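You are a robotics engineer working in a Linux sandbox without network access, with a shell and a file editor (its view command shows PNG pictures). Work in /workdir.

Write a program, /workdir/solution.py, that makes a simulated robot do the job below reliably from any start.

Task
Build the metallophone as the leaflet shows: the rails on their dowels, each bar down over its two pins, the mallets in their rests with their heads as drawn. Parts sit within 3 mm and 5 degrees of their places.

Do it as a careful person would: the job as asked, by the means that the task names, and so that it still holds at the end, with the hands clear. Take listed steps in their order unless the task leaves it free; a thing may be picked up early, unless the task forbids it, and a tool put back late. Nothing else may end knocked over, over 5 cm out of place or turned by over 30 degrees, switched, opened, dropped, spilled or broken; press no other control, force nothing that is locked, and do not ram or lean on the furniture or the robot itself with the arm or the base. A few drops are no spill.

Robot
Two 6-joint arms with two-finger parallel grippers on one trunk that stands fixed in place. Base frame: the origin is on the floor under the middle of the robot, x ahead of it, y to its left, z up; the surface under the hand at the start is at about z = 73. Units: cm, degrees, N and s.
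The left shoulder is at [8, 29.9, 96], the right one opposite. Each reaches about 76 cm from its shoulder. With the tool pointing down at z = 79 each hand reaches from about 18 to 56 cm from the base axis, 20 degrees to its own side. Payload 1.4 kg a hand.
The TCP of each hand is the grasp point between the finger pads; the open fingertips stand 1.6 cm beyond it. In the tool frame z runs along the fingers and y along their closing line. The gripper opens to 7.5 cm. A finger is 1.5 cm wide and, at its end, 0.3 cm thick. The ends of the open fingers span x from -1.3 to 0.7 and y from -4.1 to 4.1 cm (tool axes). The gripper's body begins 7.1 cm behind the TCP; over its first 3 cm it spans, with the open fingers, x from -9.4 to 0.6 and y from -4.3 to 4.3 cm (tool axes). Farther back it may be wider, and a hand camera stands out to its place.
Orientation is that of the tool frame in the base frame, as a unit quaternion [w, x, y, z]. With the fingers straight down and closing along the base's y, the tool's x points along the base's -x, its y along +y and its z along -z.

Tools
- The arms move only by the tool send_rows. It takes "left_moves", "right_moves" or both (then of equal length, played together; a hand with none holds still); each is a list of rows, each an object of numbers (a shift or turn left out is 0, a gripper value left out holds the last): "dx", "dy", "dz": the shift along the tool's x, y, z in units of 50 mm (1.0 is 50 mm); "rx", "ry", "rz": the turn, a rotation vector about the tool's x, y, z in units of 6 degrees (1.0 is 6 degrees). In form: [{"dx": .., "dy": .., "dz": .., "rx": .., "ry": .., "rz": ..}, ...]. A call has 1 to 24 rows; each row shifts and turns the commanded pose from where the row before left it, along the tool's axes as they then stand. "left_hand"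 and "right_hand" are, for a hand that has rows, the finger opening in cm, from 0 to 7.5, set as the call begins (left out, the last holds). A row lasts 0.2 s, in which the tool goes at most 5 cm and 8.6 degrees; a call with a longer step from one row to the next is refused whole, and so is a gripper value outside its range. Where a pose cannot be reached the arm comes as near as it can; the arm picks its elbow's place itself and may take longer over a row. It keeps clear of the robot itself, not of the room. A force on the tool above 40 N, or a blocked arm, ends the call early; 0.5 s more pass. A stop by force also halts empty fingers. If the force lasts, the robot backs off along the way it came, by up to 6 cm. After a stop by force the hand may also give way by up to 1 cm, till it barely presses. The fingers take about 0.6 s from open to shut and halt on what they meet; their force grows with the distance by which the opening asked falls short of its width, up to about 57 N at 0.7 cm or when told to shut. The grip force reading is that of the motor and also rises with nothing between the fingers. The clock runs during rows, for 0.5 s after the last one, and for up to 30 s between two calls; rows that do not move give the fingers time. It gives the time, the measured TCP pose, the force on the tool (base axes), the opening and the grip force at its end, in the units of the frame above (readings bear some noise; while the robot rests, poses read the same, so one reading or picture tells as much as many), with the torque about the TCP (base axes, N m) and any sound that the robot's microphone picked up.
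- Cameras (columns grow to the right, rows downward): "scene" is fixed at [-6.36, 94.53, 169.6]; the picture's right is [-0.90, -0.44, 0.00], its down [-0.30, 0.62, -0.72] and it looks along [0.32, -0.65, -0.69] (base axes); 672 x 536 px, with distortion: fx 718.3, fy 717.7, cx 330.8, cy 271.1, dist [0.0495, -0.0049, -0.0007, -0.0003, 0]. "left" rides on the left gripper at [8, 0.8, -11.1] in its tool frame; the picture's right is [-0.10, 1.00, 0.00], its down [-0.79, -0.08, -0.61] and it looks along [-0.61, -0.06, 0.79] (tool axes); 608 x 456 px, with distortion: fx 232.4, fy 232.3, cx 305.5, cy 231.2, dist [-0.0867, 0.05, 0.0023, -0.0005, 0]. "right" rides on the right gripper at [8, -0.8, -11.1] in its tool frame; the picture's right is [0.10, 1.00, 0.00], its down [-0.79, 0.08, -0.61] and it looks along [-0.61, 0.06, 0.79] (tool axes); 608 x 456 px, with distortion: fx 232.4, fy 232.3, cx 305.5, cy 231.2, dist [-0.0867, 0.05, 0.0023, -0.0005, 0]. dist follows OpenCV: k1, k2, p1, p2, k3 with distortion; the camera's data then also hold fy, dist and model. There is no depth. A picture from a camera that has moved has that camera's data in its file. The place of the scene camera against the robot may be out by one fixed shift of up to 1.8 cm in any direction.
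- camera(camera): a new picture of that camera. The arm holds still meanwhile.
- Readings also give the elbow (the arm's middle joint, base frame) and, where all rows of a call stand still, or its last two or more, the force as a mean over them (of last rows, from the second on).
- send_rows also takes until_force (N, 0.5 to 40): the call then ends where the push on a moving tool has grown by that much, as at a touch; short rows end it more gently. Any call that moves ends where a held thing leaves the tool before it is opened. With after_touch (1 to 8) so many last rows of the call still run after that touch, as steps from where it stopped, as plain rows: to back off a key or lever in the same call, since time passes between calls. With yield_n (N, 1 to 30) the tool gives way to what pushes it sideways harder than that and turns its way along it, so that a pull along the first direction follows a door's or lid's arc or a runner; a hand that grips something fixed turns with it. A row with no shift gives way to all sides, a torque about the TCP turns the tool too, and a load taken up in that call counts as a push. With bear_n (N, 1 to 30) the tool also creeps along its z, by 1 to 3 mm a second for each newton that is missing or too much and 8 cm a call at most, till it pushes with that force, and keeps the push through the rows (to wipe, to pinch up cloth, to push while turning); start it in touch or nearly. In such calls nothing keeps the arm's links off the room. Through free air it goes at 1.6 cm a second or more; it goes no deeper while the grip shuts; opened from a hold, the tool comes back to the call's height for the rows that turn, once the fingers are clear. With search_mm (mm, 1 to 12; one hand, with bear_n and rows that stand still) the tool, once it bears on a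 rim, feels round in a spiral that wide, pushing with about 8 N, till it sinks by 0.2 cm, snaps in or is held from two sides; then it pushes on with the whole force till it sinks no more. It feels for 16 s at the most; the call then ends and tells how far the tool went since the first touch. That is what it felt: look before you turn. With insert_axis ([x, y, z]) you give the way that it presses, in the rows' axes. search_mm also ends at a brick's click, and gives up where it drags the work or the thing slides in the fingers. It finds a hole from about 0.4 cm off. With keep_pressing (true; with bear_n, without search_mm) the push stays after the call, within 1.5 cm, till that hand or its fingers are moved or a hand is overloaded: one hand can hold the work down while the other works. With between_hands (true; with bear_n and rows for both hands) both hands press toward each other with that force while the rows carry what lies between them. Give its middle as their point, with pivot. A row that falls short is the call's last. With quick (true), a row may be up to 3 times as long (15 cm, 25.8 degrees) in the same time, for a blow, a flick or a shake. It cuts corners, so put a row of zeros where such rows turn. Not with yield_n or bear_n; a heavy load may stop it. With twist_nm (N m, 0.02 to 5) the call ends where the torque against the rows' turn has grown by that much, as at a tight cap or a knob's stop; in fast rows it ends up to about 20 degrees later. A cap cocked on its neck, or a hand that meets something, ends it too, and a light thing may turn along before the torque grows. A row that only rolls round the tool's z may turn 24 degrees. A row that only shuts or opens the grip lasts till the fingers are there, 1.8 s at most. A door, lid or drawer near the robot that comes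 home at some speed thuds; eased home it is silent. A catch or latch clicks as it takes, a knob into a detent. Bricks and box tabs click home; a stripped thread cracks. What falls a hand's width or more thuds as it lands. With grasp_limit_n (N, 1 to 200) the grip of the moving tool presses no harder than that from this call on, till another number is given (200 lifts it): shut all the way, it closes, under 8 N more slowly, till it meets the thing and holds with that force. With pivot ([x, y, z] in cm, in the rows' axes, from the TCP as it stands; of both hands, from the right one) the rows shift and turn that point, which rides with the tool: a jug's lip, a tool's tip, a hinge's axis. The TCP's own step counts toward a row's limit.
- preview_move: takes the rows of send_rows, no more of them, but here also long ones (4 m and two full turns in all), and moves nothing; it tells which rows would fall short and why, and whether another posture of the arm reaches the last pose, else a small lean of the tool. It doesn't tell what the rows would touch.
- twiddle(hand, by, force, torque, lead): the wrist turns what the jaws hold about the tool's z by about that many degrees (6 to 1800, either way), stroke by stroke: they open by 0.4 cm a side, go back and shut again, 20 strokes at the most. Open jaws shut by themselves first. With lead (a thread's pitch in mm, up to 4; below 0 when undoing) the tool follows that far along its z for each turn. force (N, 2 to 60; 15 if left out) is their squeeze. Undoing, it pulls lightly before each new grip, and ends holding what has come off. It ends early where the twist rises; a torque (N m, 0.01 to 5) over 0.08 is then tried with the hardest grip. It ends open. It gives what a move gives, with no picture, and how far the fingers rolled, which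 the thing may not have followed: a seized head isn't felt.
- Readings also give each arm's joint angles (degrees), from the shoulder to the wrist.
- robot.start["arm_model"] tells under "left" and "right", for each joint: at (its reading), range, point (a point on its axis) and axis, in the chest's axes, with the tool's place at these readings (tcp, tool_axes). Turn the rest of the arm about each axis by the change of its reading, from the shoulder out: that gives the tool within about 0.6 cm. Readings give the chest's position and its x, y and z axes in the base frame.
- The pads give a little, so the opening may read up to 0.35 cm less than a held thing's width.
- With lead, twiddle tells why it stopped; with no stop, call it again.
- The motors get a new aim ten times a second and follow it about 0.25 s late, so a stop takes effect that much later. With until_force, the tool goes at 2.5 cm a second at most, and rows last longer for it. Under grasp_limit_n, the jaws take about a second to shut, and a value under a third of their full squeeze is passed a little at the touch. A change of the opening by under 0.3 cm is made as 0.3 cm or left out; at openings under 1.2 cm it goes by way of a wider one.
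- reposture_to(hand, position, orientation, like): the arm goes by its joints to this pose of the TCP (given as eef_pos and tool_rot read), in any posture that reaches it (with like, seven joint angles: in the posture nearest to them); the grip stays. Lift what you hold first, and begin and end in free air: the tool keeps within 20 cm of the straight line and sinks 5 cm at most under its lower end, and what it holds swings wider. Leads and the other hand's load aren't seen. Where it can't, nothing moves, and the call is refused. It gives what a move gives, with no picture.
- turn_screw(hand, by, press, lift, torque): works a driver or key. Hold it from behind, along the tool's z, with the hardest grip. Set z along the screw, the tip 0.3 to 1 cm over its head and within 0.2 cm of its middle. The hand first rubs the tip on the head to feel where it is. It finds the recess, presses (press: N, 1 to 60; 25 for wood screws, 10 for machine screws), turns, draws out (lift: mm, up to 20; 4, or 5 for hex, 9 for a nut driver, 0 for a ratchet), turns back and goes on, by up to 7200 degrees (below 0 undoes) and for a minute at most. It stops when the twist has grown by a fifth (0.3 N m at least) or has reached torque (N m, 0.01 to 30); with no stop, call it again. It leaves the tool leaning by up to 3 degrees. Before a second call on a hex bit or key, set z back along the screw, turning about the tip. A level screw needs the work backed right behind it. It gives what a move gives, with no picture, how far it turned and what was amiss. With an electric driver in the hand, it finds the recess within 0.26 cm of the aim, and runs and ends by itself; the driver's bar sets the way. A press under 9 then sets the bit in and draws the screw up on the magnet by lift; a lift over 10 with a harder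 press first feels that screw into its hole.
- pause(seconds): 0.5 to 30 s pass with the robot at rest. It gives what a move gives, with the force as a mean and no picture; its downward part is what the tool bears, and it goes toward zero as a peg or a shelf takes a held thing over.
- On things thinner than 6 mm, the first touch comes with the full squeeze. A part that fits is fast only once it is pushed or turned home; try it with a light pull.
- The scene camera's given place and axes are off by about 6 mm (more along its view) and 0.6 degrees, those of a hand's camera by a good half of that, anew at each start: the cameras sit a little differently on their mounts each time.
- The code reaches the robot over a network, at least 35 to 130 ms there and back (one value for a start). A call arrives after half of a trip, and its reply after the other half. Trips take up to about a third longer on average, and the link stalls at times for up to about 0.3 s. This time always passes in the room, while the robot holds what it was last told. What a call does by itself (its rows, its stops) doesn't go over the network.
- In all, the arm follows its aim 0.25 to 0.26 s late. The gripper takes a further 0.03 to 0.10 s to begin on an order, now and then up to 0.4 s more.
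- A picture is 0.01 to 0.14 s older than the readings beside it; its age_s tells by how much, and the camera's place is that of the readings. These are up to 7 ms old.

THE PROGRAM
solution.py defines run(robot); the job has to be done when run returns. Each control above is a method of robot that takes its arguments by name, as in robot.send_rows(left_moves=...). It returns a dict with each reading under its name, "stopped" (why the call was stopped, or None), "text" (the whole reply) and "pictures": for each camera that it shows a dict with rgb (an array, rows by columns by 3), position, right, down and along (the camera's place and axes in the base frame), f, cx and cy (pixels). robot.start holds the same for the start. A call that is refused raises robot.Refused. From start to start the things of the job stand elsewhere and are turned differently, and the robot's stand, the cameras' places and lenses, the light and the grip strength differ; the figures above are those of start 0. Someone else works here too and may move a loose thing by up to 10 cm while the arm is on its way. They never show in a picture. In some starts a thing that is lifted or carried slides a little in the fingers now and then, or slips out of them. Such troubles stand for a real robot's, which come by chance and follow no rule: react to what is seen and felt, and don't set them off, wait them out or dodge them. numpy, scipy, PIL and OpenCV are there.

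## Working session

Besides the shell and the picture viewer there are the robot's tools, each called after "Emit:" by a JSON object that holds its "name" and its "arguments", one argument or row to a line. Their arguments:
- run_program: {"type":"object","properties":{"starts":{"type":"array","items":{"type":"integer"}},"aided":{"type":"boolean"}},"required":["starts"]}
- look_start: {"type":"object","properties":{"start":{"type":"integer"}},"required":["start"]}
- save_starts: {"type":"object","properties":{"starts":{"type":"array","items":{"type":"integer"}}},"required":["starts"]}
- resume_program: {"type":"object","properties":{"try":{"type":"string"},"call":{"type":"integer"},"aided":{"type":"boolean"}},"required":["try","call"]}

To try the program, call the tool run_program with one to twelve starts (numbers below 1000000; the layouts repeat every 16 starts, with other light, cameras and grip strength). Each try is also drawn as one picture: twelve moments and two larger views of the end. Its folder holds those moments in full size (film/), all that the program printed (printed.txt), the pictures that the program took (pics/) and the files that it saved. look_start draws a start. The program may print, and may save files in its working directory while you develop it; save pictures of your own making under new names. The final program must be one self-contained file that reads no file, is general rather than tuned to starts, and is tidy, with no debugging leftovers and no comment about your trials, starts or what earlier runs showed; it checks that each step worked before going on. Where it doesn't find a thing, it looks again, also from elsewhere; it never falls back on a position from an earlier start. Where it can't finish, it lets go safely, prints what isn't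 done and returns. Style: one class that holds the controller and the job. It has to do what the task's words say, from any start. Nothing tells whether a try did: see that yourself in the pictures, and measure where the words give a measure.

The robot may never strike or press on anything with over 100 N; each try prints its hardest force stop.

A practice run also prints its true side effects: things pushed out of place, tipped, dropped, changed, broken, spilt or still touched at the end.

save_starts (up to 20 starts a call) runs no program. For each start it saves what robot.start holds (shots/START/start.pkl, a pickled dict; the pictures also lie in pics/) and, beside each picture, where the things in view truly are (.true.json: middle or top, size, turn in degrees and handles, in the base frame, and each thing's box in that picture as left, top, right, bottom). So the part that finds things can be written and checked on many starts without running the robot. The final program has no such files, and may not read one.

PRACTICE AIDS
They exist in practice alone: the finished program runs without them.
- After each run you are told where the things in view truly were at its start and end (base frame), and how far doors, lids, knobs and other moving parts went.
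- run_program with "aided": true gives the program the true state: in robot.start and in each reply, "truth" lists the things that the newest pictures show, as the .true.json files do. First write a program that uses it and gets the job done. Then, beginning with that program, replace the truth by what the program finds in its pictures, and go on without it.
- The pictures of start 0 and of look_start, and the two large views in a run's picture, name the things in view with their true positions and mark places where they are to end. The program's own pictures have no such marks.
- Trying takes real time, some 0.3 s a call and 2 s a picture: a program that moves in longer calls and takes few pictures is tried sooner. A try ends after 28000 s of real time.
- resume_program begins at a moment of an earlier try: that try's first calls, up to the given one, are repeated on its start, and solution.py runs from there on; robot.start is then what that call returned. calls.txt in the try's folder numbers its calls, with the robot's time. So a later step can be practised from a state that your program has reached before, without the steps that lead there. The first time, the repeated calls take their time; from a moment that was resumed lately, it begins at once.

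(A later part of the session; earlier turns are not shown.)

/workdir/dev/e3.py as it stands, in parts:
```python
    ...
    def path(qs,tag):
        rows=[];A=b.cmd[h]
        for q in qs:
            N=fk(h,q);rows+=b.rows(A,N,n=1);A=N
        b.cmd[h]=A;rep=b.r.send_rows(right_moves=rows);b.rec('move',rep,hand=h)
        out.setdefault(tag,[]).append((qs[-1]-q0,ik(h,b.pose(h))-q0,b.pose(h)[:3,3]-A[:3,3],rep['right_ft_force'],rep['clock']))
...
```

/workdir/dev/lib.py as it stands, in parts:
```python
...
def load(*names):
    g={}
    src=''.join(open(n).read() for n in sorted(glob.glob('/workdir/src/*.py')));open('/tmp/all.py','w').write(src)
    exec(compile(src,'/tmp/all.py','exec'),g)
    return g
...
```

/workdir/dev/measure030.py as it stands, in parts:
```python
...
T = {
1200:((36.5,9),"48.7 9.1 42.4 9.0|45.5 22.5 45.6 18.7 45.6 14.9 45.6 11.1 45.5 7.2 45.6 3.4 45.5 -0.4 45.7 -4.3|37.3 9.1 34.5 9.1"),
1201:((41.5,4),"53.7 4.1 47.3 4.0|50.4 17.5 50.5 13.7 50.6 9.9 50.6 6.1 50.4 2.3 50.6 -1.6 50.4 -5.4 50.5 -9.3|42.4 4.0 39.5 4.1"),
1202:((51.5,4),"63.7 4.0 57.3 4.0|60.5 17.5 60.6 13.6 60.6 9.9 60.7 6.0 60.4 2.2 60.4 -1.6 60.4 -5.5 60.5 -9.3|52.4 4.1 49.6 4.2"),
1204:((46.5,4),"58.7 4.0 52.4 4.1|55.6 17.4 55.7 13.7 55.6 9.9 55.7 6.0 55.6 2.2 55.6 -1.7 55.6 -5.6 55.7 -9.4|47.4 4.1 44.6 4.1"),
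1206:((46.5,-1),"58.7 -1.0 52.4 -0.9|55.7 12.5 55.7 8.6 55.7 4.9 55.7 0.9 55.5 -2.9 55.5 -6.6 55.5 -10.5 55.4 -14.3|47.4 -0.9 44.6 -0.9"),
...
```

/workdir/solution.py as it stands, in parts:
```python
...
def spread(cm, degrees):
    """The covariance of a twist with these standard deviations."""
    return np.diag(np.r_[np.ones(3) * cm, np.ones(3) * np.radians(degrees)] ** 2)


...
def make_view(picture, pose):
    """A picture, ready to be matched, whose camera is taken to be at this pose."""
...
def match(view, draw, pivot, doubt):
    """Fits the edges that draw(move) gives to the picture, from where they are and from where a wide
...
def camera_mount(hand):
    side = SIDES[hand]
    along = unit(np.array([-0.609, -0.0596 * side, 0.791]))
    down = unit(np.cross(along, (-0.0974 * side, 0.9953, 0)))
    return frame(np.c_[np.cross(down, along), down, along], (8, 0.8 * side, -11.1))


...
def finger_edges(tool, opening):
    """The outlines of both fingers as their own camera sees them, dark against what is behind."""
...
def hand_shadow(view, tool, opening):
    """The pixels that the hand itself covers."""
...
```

View /workdir/runs/030_start1212/film.png

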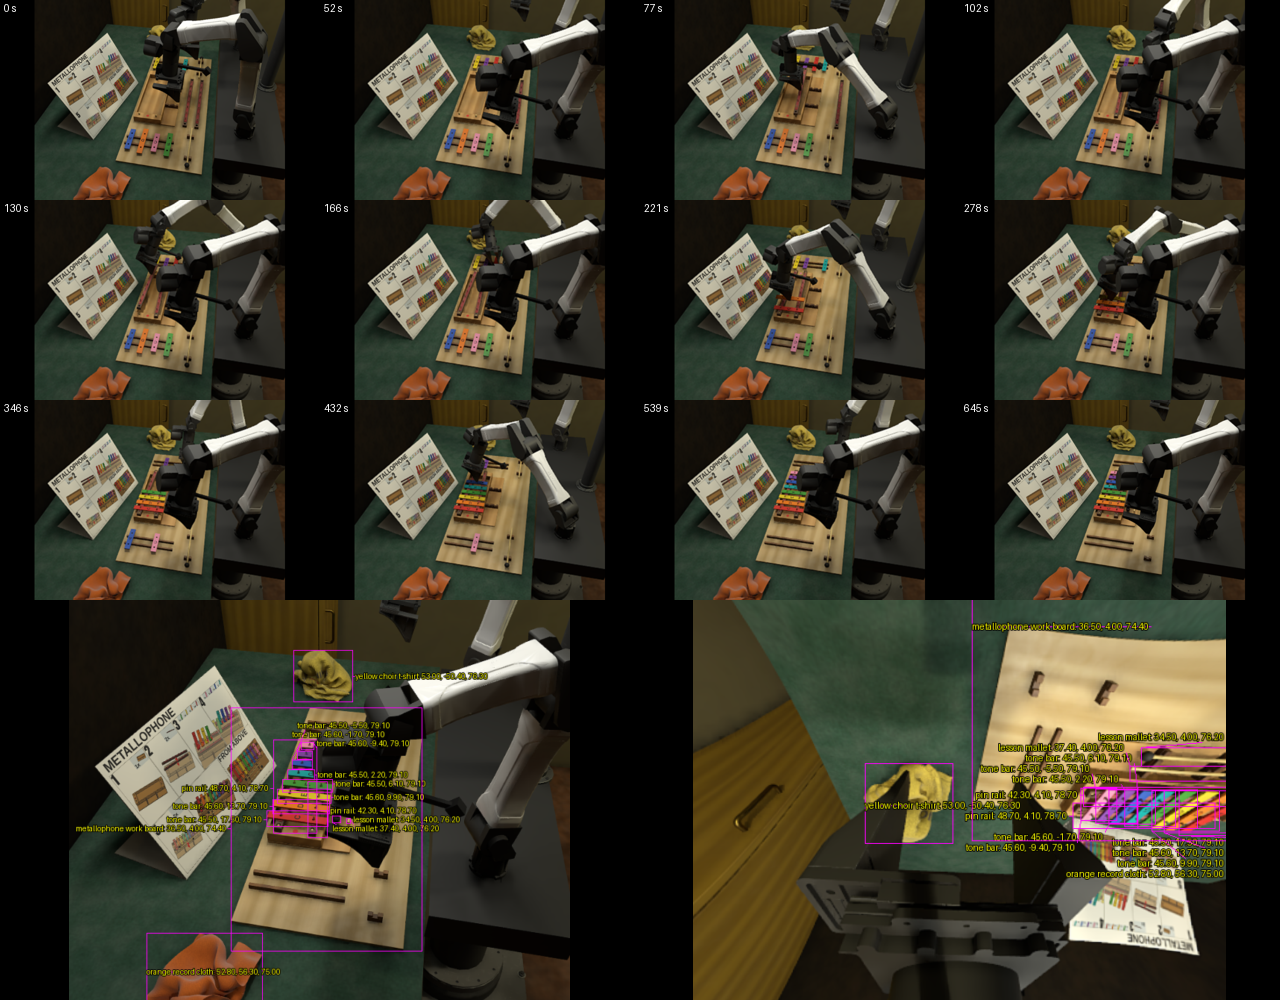

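```bash
cd /workdir && cat src/b_kit.py && cat runs/030_start1212/pics/392_left.json | head -c 900; echo; cat dev/m.py
```

```text
# ---------------------------------------------------------------- the kit

TABLE, BOARD, WOOD, DARK = (62, 85, 62), (190, 158, 107), (204, 156, 97), (125, 95, 68)
FELT, SHAFT, HEAD = (151, 65, 55), (225, 190, 120), (40, 38, 36)
BAR_COLOURS = dict(red=(218, 73, 57), orange=(239, 133, 42), yellow=(247, 215, 56),
                   green=(110, 180, 90), teal=(65, 178, 166), blue=(67, 100, 181),
                   purple=(155, 92, 172), pink=(253, 164, 182))
REDS = [FELT, BAR_COLOURS['red']]       # glare makes these two look alike
PIN_PITCH, PIN_TOP, FELT_TOP, RAIL_TOP, BAR_TOP = 3.854, 2.9, 1.58, 1.36, 0.49
BOX_TOP, RAIL_SEAT, DOWEL_TOP, RACK_TOP, SHAFT_RADIUS = 3.24, 3.37, 4.6, 1.2, 0.29
DOWELS = np.array([[[3.22 + side * 2.49, -15.81], [3.22 + side * 3.87, 15.81]] for side in (1, -1)])
RESTS = ((-5.0, 0, 2.21, 90), (-7.8, 0, 2.21, -90))     # a mallet's middle, and the way that its head points


def make_thing(name, kind, blocks=(), discs=(), rods=(), balls=(), **more):
    """A thing of blocks (x0, x1, y0, y1, z0, z1, colour), discs (middle, radius) on its tops,
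    rods (end, end, radius) and balls (middle, radius, colour), with points along its edges."""
    bounds = np.sort(np.array([b[:6] for b in blocks], float).reshape(-1, 3, 2))
    points, along = [np.zeros((0, 3))], [np.zeros((0, 3))]
    for block, axis in itertools.product(bounds, range(3)):
        length = np.ptp(block[axis])
        count = int(np.clip(length / 0.35, 1, 80))
        stations = list(block)
        stations[axis] = block[axis, 0] + length * (np.arange(count) + 0.5) / count
        points.append(grid(*stations))
        along.append(np.tile(np.eye(3)[axis], (4 * count, 1)))
    solids = list(bounds)
    solids += [np.c_[np.minimum(a, b) - r * (np.equal(a, b)), np.maximum(a, b) + r * np.equal(a, b)]
               for a, b, r in rods]
    solids += [np.c_[np.subtract(c, 0.9 * r), np.add(c, 0.9 * r)] for c, r, _ in balls]
    return SimpleNamespace(name=name, kind=kind, pose=None, bounds=bounds, solids=np.array(solids),
                           colours=np.array([b[6] for b in blocks], float), discs=discs, rods=rods,
                           balls=balls, points=np.vstack(points), along=np.vstack(along),
                           seated=False, moves=0, searches=0, missed=[], **more)


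def make_board():
    blocks = [(-17, 17, -39, 39, -0.9, 0, BOARD)]
    for side in (1, -1):
        for y in (26.7, 30.3):
            blocks.append((-4.47, 15.77, side * y - 0.37, side * y + 0.37, 0, RACK_TOP, DARK))
        for y in (22.52, 33.55):
            span = (side * y - 0.47, side * y + 0.47)
            blocks += [(-12.65, -9.55, *span, 0, 1.13, DARK), (-12.65, -11.45, *span, 1.13, 1.85, DARK),
                       (-10.75, -9.55, *span, 1.13, 1.85, DARK)]
    return make_thing('work board', 'board', blocks)


def make_box():
    blocks = [(-9.4, -2.97, -17.5, 17.5, 0, 0.3, WOOD), (-2.97, 9.4, -17.5, 17.5, 0, 0.75, WOOD)]
    blocks += [(x, x + 0.71, -14.38, 14.38, 0.75, BOX_TOP, WOOD) for x in (-2.97, 8.69)]
    for side in (1, -1):
        span = (side * 6 - 0.48, side * 6 + 0.48)
        blocks += [(-2.97, 9.4, side * 14.38, side * 17.5, 0.75, BOX_TOP, WOOD),
                   (-9.17, -2.97, *span, 0.3, 1.92, DARK)]
        blocks += [(*x, *span, 1.92, 2.61, DARK) for x in ((-9.17, -8.29), (-7.32, -5.48), (-4.51, -2.97))]
    return make_thing('sound box', 'box', blocks,
                      discs=[((3.25, y, BOX_TOP), 0.59) for y in (-15.9, 15.9)],
                      rods=[((x, y, BOX_TOP), (x, y, DOWEL_TOP), 0.365) for x, y in DOWELS.reshape(4, 2)])


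def make_rail(name):
    pins = (np.arange(8) - 3.5) * PIN_PITCH
    return make_thing(name, 'rail', [(-16.8, 16.8, -0.9, 0.9, 0, RAIL_TOP, DARK),
                                     (-14.8, 14.8, -0.6, 0.6, RAIL_TOP, FELT_TOP, FELT)],
                      discs=[((x, 0, z), 0.45) for x in (-15.81, 15.81) for z in (0, RAIL_TOP)],
                      rods=[((x, 0, FELT_TOP), (x, 0, PIN_TOP), 0.17) for x in pins],
                      half=16.8, bearing=15.81, travel=DOWEL_TOP - RAIL_SEAT, width=PIN_PITCH + 0.34, play=0.05,
                      section=(1.8, FELT_TOP), patches=[(14.8, 0.6, FELT_TOP, FELT), (16.8, 0.9, RAIL_TOP / 2, DARK)])


def make_bar(index, name):
    half = (13.49 - 0.572 * index) / 2
    return make_thing(name + ' bar', 'bar', [(-half, half, -1.1, 1.1, 0, BAR_TOP, BAR_COLOURS[name])],
                      discs=[((side * 0.554 * half, 0, z), 0.325) for side in (1, -1) for z in (0, BAR_TOP)],
                      half=half, bearing=0.554 * half, travel=PIN_TOP - FELT_TOP, width=2.2, play=0.08,
                      station=(3.5 - index) * PIN_PITCH, letter='CDEFGABC'[index],
                      section=(2.2, BAR_TOP), patches=[(half, 1.1, BAR_TOP / 2, BAR_COLOURS[name])])


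def make_mallet(name):
    return make_thing(name, 'mallet', rods=[((-10, 0, 0), (8.1, 0, 0), SHAFT_RADIUS)],
                      balls=[((9.05, 0, 0), 0.94, HEAD)], half=10, bearing=6, travel=0.7,
                      width=2 * SHAFT_RADIUS, play=0.08, section=(0, 0), patches=[(0.8, 0.8, 0, HEAD)])


def ground(points, things):
    """The height of the highest face of these things, or of the table, under each point."""
    height = np.full(len(points), -0.9)
    for thing in things:
        if len(thing.bounds) and thing.pose[2, 2] > 0.8:
            local = apply(inv(thing.pose), np.c_[points[:, :2], np.full(len(points), thing.pose[2, 3])])
            over = (np.abs(local[:, None, :2] - thing.bounds[:, :2].mean(2))
                    < np.ptp(thing.bounds[:, :2], axis=2) / 2).all(2)
            local[:, 2] = np.where(over, thing.bounds[:, 2, 1], -99).max(1)
            height = np.maximum(height, apply(thing.pose, local)[:, 2])
    return height


def lying(part, x, y, yaw, things, roll=0):
    """The pose in which a part comes to rest on these things, with its middle over (x, y)."""
    stations = np.linspace(0.1 - part.half, part.half - 0.1, int(7 * part.half))
    section = apply(turn(x=roll), grid([0], (-0.5, 0, 0.5), (0, 1)) * (0, *part.section))
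    points = apply(level(x, y, 0, yaw), grid(stations, 0.55 * section[:, 1], [0]))
    needed = (ground(points, things).reshape(len(stations), -1) - section[:, 2]).max(1)
    mallet = part.kind == 'mallet'
    if mallet:
        needed += np.sqrt(np.maximum(0.94 ** 2 - (stations - 9.05) ** 2, SHAFT_RADIUS ** 2))
    slopes = np.linspace(-0.6, 0.6, 241)
    middles = (needed - slopes[:, None] * stations).max(1)
    best = (middles + slopes * 3 * mallet + 0.05 * np.abs(slopes)).argmin()
    return level(x, y, middles[best], yaw) @ turn(y=-np.degrees(np.arctan(slopes[best]))) @ turn(x=roll)


def quarters(part, pose):
    """By how many quarter turns a part at this pose lies rolled over."""
    return 0 if part.kind == 'mallet' else round(banking(pose) / 90)


def bearings(part, pose):
    """The two points at which a part is borne in its place: its holes, or where it meets the rests."""
    return apply(pose, [(part.bearing, 0, 0), (-part.bearing, 0, 0)])


def spanning(start, end):
    """The level pose midway between two points, with its x toward the second."""
    return level(*(start + end) / 2, np.degrees(np.arctan2(end[1] - start[1], end[0] - start[0])))


{"position": [22.27, 3.85, 98.88], "right": [0.0767, 0.9961, 0.0438], "down": [0.5866, -0.0806, 0.8058], "along": [0.8062, -0.0361, -0.5906], "f": 232.4, "cx": 305.5, "cy": 231.2, "fy": 232.3, "dist": [-0.0867, 0.05, 0.0023, -0.0005, 0], "model": "radial", "age_s": 0.032}
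import sys,cv2,numpy as np,glob
run=glob.glob('/workdir/runs/%s*'%sys.argv[1])[0];ims=[]
for n in sys.argv[2:]:
    im=cv2.imread('%s/o%03d.jpg'%(run,int(n)));im=cv2.resize(im[60:760,150:1066],None,fx=.66,fy=.66,interpolation=cv2.INTER_AREA)
    im=(255*(im/255.)**.75).astype(np.uint8);cv2.putText(im,n,(5,25),0,.8,(0,255,255),2);ims.append(im)
c=min(3,len(ims)) if len(ims)!=4 else 2
while len(ims)%c:ims.append(ims[0]*0)
cv2.imwrite('/workdir/v/a.png',np.vstack([np.hstack(ims[i:i+c]) for i in range(0,len(ims),c)]))
```

```bash
cd /workdir && cat >> dev/measure030.py <<'E'
D = np.array([10*(np.array(t.replace('|',' ').split(),float).reshape(-1,2)-c-goal) for c,t in T.values()])
np.set_printoptions(precision=1, suppress=True, linewidth=150)
print('mean x', D[:,:,0].mean(0)); print('mean y', D[:,:,1].mean(0)); print('sd x', D[:,:,0].std(0)); print('sd y', D[:,:,1].std(0))
E
python dev/measure030.py | tail -4; cat dev/trace.py | head -120
```

```text
mean x [-0.2  0.2 -0.2  0.8  0.7  0.8  0.   0.7  0.1  0.4  0.6  0.3]
mean y [ 0.5  0.3 -0.1  0.4  1.1  1.1  1.2  1.1  1.3  1.3  0.7  0.7]
sd x [0.4 0.4 1.  0.7 0.7 0.8 0.7 0.6 0.6 1.  0.6 0.5]
sd y [0.5 0.5 0.4 0.4 0.3 0.6 0.8 0.6 0.6 0.5 0.5 0.6]


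# ======== development only
import pickle,time,traceback
LINES=[];LAST=[None];_mt=match_things
def match_things(*a):
    LAST[0]=_mt(*a);return LAST[0]
class Dev(Metallophone):
    def brief(s):
        import collections
        return dict(collections.Counter(w for l in LINES for w in('CIRCLE','LOWER FAILED','SEAT FAILED','PICK FAILED','TRAVEL FAILED','ABANDON','HANDED','FIND','BOX MOVED','locate failed','NONE','STOP','ROUTE','DRAG','tight','!!','DROPPED') if w in l))
    def say(s,*a):LINES.append(' '.join(map(str,a)));print('%3d %4.0f'%(len(s.robot.log),s.robot.last['clock']),*a)
    def picture(s,arm):
        v=super().picture(arm);v.n=len(s.robot.log);v.checks=[];s.view=v;return v
    def locate(s,arm,view,things,slack=0.):
        before=view.pose;ok=super().locate(arm,view,things,slack);f=LAST[0]
        d=deg(twist(inv(before@inv(arm.mount))@view.pose@inv(arm.mount)))
        view.note='cam %.2f/%d d%.2f/%.1f'%(f.score,f.met.sum(),norm(d[:3]),norm(d[3:])) if f else 'cam none'
        if not ok:s.say('   locate failed',arm.hand,view.note)
        view.things=things
        return ok
    def follow_box(s,view,things):
        b=s.box.pose;f=super().follow_box(view,things)
        view.note=getattr(view,'note','')+(' box %.2f %s'%(f.score,'%.1f,%.1f,%.1f'%(10*s.box.pose[0,3]-58,10*s.box.pose[1,3],heading(s.box.pose))) if f else '')
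        if norm(b-s.box.pose)>.1:s.say('   BOX MOVED',view.note)
        return f
    def install(s,part):
        if not part.seated:s.dump()
        return super().install(part)
    def dump(s):
        pickle.dump({k:v for k,v in vars(s).items() if k not in('robot','view','hindrances','survey','carrying')},open('state%03d.pkl'%len(s.robot.log),'wb'))
    def examine(s,view,part,goal):
        f=super().examine(view,part,goal)
        if s.reviewing and f:s.notes.setdefault(id(part),[]).append('%.2f/%d %s'%(f.score,f.met.sum(),((bearings(part,f.pose)-bearings(part,goal))*10).ravel().round(1)[[0,1,3,4,2,5] if part.kind=='mallet' else [0,1,2]]))
        return f
    reviewing=False
    def review(s):
        s.dump();s.reviewing=True;s.notes={};super().review();s.reviewing=False
        for p in s.parts[2:]:s.say('review',p.name,p.seated,' | '.join(s.notes.get(id(p),[])))
    def look_at(s,*a,**k):
        v=super().look_at(*a,**k)
        if v and s.reviewing:s.say(' view',v.note);s.snap()
        return v
    def snap(s):
        v=s.view
        if v.pose is None:return
        e=outline(v,getattr(v,'things',[s.board]),s.standing()+[a.load for a in s.arms if a.load])
        show(v,[(e.points,np.ones(9999))]+[(f.edges.points*0+apply(np.eye(4),f.edges.points),f.met*.0+(f.met>.5)) for p,f in v.checks[-1:]],'o%03d.jpg'%v.n)
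    def chk(s):
        return ' '.join('%.2f'%f.score+('/%.2f'%f.colour if hasattr(f,'colour') else '') for p,f in s.view.checks[-3:])
    def watch(s,arm):
        g=arm.grip;ok=super().watch(arm);d=deg(twist(arm.grip@inv(g)));p=arm.load
        m=''
        if getattr(s,'goal',None) is not None:m='off '+str(((bearings(p,p.pose)-bearings(p,s.box.pose@s.goal))*10).ravel().round(1))
        s.say('  watch',ok,'w%.2f'%arm.opening,getattr(s.view,'note',''),s.chk(),'slip %.2f/%.1f'%(norm(arm.grip[:3,3]-g[:3,3]),norm(d[3:])),m,'F%.0f'%norm(s.robot.last[arm.hand+'_ft_force']));s.snap();return ok
    def recheck(s,arm,part):
        b=part.pose;ok=super().recheck(arm,part)
        s.say('  recheck',ok,getattr(s.view,'note',''),s.chk(),deg(twist(inv(b)@part.pose)));s.snap();return ok
    def confirm(s,view,part,goal):
        ok=super().confirm(view,part,goal);s.say('  confirm',part.name,ok,part.seated,getattr(s.view,'note',''),s.chk(),((bearings(part,part.pose)-bearings(part,s.box.pose@goal))*10).ravel().round(1));s.snap();return ok
    def guesses(s,view,part,**k):
        g=super().guesses(view,part,**k)
        if not k:s.say('  guesses',view.n,view.note,' | '.join('%.2f %s@%.0f'%(f.merit,f.pose[:3,3].round(1),banking(f.pose)) for f in g[:3]))
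        return g
    def settled(s,view,part,fit,**a):
        p=super().settled(view,part,fit,**a);part.merit=getattr(fit,'merit',0)
        if hasattr(fit,'merit'):s.say('  spot',part.name,'%.2f'%fit.merit,p[:3,3],'%.0f'%heading(p),'slope %.0f bank %.0f'%(np.degrees(np.arcsin(p[2,0])),banking(p)),view.n)
        return p
    def drag(s,bar,move):
        s.say('DRAG',(move.end-bar.pose)[:3,3],move.arm.hand);super().drag(bar,move)
    def shut(s,arm,part,way):
        d=(inv(part.pose@way.tool)@s.tool(arm))[:3,3];ok=super().shut(arm,part,way)
        s.say('  shut',ok,arm.opening,'amiss',d,'flush'*way.flush);return ok
    def find(s,part):
        s.say('FIND',part.name,None if part.pose is None else part.pose[:3,3]);ok=super().find(part)
        if not ok:s.say(' NOT FOUND')
        return ok
    def meeting(s,a,b):
        t=time.process_time();m=super().meeting(a,b)
        if m:s.say('MEETING',s.aim(a,m[0]@inv(a.grip)).round(),s.aim(b,m[0]@m[1].tool).round(),m[1].tool[:3,3],'%.0fs'%(time.process_time()-t))
        else:s.say('MEETING NONE')
        return m
    handing=False
    def hand_over(s,a):
        s.handing=True;b=super().hand_over(a);s.handing=False;s.say('HANDED',b is not a,b.opening);return b
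    def inspect(s,view,part,pose,*a):
        f=super().inspect(view,part,pose,*a)
        if f:view.checks.append((part,f))
        if s.handing and f:s.say('   sees %.2f/%d'%(f.score,f.met.sum()),deg(f.twist));s.snap()
        return f
    def abandon(s,arm):
        s.say('ABANDON' if s.holding(arm) else 'DROPPED',arm.opening);return super().abandon(arm)
    def route(s,part,holder=None):
        t=time.process_time();m=super().route(part,holder)
        if m:
            T=part.pose@m.way.tool;E=m.end@m.way.tool;tilt=lambda T:np.degrees(np.arccos(-T[2,2]))
            s.say('ROUTE' if not holder else ' route',part.name,m.arm.hand,'final' if m.final else 'STOP %s %.0f'%(m.end[:3,3],heading(m.end)),'c%.0f t%.0f/%.0f l%.0f/%.0f'%(m.cost,tilt(T),tilt(E),leeway(s.aim(m.arm,T)),leeway(s.aim(m.arm,E))),'flush'*m.way.flush,'tight'*(m.extra==.7),'%.0fs'%(time.process_time()-t))
        else:s.say('ROUTE',part.name,'NONE','%.0fs'%(time.process_time()-t))
        return m
    def seat(s,arm,goal):
        s.goal=goal;ok=super().seat(arm,goal);s.goal=None
        if not ok:s.say(' SEAT FAILED')
        return ok
    def pick(s,part,move):
        ok=super().pick(part,move)
        if not ok:s.say(' PICK FAILED',move.arm.opening)
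        return ok
    def sink(s,arm,depth,**o):
        if o.get('circling'):s.say('  CIRCLE')
        return super().sink(arm,depth,**o)
    def lower(s,arm,place):
        s.say('  lower');ok=super().lower(arm,place)
        if not ok:s.say('  LOWER FAILED')
        return ok
    def travel(s,arm,tool,opening=None):
        ok=super().travel(arm,tool,opening)
        if not ok:s.say('  TRAVEL FAILED',tool[:3,3])
        return ok
def run(robot):
    robot=Spy(robot);s=Dev(robot)
```

```bash
cd /workdir && grep -n "def hand_shadow" -A16 solution.py; grep -n "def make_view" -A16 solution.py
cat > dev/searches.py <<'E'
import sys,glob,json,cv2,numpy as np
sys.path.insert(0,'/workdir')
import solution as S
for d in sys.argv[1:]:
    masks={};wide=[];files=sorted(glob.glob(d+'/pics/*_left.png')+glob.glob(d+'/pics/*_right.png'))
    for f in files:
        hand=f[:-4].split('_')[-1];n=int(f.split('/')[-1].split('_')[0]);im=cv2.imread(f)[...,::-1].copy()
        if hand not in masks:
            p=json.load(open(f[:-3]+'json'));p['rgb']=im;v=S.make_view(p,None);v.pose=S.camera_mount(hand)
            a=S.hand_shadow(v,np.eye(4),7.5);b=np.any([S.hand_shadow(v,np.eye(4),o) for o in(0,2,3,3.6,4.1,5.1,5.6)],0)
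            m=cv2.resize((a&~b).astype(np.uint8),im.shape[1::-1],interpolation=cv2.INTER_NEAREST)
            m2=cv2.resize((S.hand_shadow(v,np.eye(4),7.5)).astype(np.uint8),im.shape[1::-1],interpolation=cv2.INTER_NEAREST)
            masks[hand]=(cv2.erode(m2,np.ones((15,15),np.uint8))>0,cv2.GaussianBlur(im,(0,0),1).astype(float))
        m,ref=masks[hand];j=json.load(open(f[:-3]+'json'))
        wide.append((n,hand[0],j['position'][2],np.percentile(im[m].max(1),93)))
    w=np.array([x[3] for x in wide])
    print(d.split('/')[-1],len(files),'open:',[ '%d%s'%x[:2] for x in wide[7:-4] if x[3]<95 and x[2]>94])
E
python dev/searches.py runs/029_start99 runs/029_start105 runs/029_start110 runs/030_*
```

```text
541:def hand_shadow(view, tool, opening):
542-    """The pixels that the hand itself covers."""
543-    mask = np.zeros(view.hidden.shape, np.uint8)
544-    pieces = [[(x, side * (opening / 2 + y), z) for z, back, thick in pair
545-               for x in (back, FINGER_FRONT) for y in (0, thick)]
546-              for side in (1, -1) for pair in zip(FINGER, FINGER[1:])]
547-    for piece in pieces + [grid((-9.4, 0.8), (-6.3, 6.3), (-5.4, -12.5))]:
548-        cv2.fillConvexPoly(mask, cv2.convexHull(project(view, apply(tool, piece)).astype(np.int32)), 1)
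549-    return cv2.dilate(mask, np.ones((7, 7))) > 0
550-
551-
552-def platform_shadow(view, camera):
553-    """The pixels that the platform under the arms covers, for a camera at this pose in the base frame."""
554-    height, width = view.hidden.shape
555-    pixels = (grid(range(2, height, 4), range(2, width, 4))[:, ::-1] - view.middle) / view.focal
556-    rays = cv2.undistortPoints(pixels[:, None], np.eye(3), np.array(view.dist))[:, 0]
557-    owner = cast([PLATFORM], camera[:3, 3], np.c_[rays, np.ones(len(rays))] @ camera[:3, :3].T)[3]
204:def make_view(picture, pose):
205-    """A picture, ready to be matched, whose camera is taken to be at this pose."""
206-    rgb = np.asarray(picture['rgb'], np.float32)
207-    soft = cv2.GaussianBlur(np.log(rgb + 15), (0, 0), 1.8)
208-    return SimpleNamespace(rgb=rgb, pose=pose, hidden=np.zeros(rgb.shape[:2], bool), dist=picture['dist'],
209-                           focal=np.array([picture['f'], picture['fy']]),
210-                           middle=np.array([picture['cx'], picture['cy']]),
211-                           slopes=np.stack(np.gradient(soft, axis=(1, 0)), axis=2))
212-
213-
214-def project(view, points):
215-    """The pixels of these points; far outside the picture for those behind the camera."""
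216-    local = apply(inv(view.pose), points)
217-    x, y = np.moveaxis(np.clip(local[..., :2] / np.maximum(local[..., 2:], 1e-3), -3, 3), -1, 0)
218-    k1, k2, p1, p2, k3 = view.dist
219-    r = x * x + y * y
220-    gain = 1 + r * (k1 + r * (k2 + r * k3))
029_start99 178 open: ['228r']
029_start105 144 open: []
029_start110 143 open: []
030_start1200 151 open: []
030_start1201 148 open: ['199l']
030_start1202 180 open: []
030_start1204 161 open: []
030_start1206 148 open: []
030_start1207 148 open: []
030_start1208 147 open: []
030_start1210 158 open: []
030_start1211 145 open: []
030_start1212 139 open: []
030_start1213 144 open: []
030_start1215 150 open: ['78r']
```

```bash
cd /workdir && cat > dev/searches.py <<'E'
import sys,glob,json,cv2,numpy as np
def rows(d):
    out=[]
    for f in sorted(glob.glob(d+'/pics/*_left.json')+glob.glob(d+'/pics/*_right.json')):
        j=json.load(open(f));out.append((int(f.split('/')[-1].split('_')[0]),f[:-5].split('_')[-1][0],j['position'][2],j['along'][2]))
    return out
if __name__=='__main__':
    for d in sys.argv[1:]:
        r=rows(d)
        print(d.split('/')[-1],' '.join('%d%s:%.0f'%x[:3] for x in r if x[2]>97.0))
E
python dev/searches.py runs/029_start99 runs/029_start105 runs/029_start110; python - <<'E'
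import cv2,numpy as np,glob
fs=[glob.glob('/workdir/runs/029_start99/pics/%03d_*.png'%n) for n in (160,161,316,317,321,322,323,324)]
print(fs)
E
```

```text
029_start99 0l:110 0r:110 3l:110 7l:101 10l:100 14r:100 16r:99 190r:97 222l:99 224l:103 363r:99 508l:101 510l:101 512l:99 514l:99
029_start105 0l:109 0r:107 3l:111 7l:102 10l:99 14r:101 16r:101 68r:99 412l:99 415r:102 417r:99 419r:101
029_start110 0l:107 0r:111 3l:111 7l:101 10l:101 14r:101 16r:101 404l:101 406l:101 408l:99 411r:99
[[], ['/workdir/runs/029_start99/pics/161_left.png'], [], ['/workdir/runs/029_start99/pics/317_right.png'], [], [], [], []]
```

```bash
cd /workdir && cat > dev/searches.py <<'E'
import sys,glob,json,cv2,numpy as np
sys.path.insert(0,'/workdir')
import solution as S
def rows(d):
    calls=[int(l.split()[0]) for l in open(d+'/calls.txt') if l.strip().endswith('camera')]
    fs=[f for f in sorted(glob.glob(d+'/pics/*_left.png')+glob.glob(d+'/pics/*_right.png')) if '/000_' not in f]
    assert len(fs)==len(calls),(len(fs),len(calls))
    return list(zip(calls,fs))
def opening(f):
    hand=f[:-4].split('_')[-1];p=json.load(open(f[:-3]+'json'));p['rgb']=cv2.imread(f)[...,::-1]
    v=S.make_view(p,S.camera_mount(hand))
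    fit=S.match(v,lambda m:S.finger_edges(m,7.5),v.pose,S.spread(np.array([.25,.25,.45]),.2))
    return (fit.score if fit else 0),p['position'][2]
if __name__=='__main__':
    for d in sys.argv[1:]:
        r=[(c,f)+opening(f) for c,f in rows(d)]
        print(d.split('/')[-1],' '.join('%d(%.2f,z%.0f)'%(c,s,z) for c,f,s,z in r[5:-4] if s>.6),'| ends',' '.join('%.2f'%x[2] for x in r[:5]+r[-4:]))
E
time python dev/searches.py runs/029_start99 runs/029_start105 runs/029_start110
```

```text
029_start99 160(0.69,z97) 188(0.81,z99) 190(0.77,z103) 194(0.73,z97) 321(0.85,z99) | ends 0.82 0.83 0.85 0.85 0.85 0.85 0.80 0.78 0.79
029_start105 54(0.84,z99) 56(0.73,z94) | ends 0.79 0.86 0.86 0.84 0.84 0.79 0.75 0.78 0.85
029_start110  | ends 0.77 0.85 0.86 0.84 0.84 0.86 0.81 0.83 0.84
real	0m25.603s
user	0m22.700s
sys	0m3.075s
```

```bash
cd /workdir && ls -d runs/030_* | xargs -P 4 -n 1 python dev/searches.py | sed 's/| ends.*//' | sort
```

```text
030_start1200  
030_start1201 167(0.84,z99) 169(0.79,z97) 183(0.83,z99) 185(0.83,z99) 
030_start1202 85(0.82,z99) 223(0.85,z99) 
030_start1204  
030_start1206  
030_start1207  
030_start1208 211(0.74,z96) 
030_start1210 18(0.71,z90) 40(0.75,z92) 
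030_start1211 18(0.72,z90) 
030_start1212  
030_start1213  
030_start1215 53(0.83,z99) 55(0.80,z101) 58(0.80,z97) 61(0.70,z99) 63(0.84,z101) 148(0.86,z100) 150(0.71,z94) 
```

```bash
cd /workdir && cat > dev/around.py <<'E'
import sys,cv2,numpy as np
sys.path.insert(0,'/workdir/dev')
from searches import rows
out=[]
for a in sys.argv[1:]:
    s,c=a.split(':');r=rows('runs/030_start'+s);i=[x[0] for x in r].index(int(c));line=[]
    for k in (i-3,i-2,i-1,i):
        im=cv2.resize(cv2.imread(r[k][1]),(400,300),interpolation=cv2.INTER_AREA);im=(255*(im/255.)**.75).astype(np.uint8)
        cv2.putText(im,'%s #%d %s'%(s,r[k][0],r[k][1].split('_')[-1][0]),(5,20),0,.6,(0,255,255),2);line.append(im)
    out.append(np.hstack(line))
cv2.imwrite('v/a.png',np.vstack(out[:4]));
if out[4:]:cv2.imwrite('v/b.png',np.vstack(out[4:]))
E
python dev/around.py 1201:167 1201:183 1202:85 1202:223 1208:211 1210:40 1215:53 1215:148
```

```text
(no output)
```

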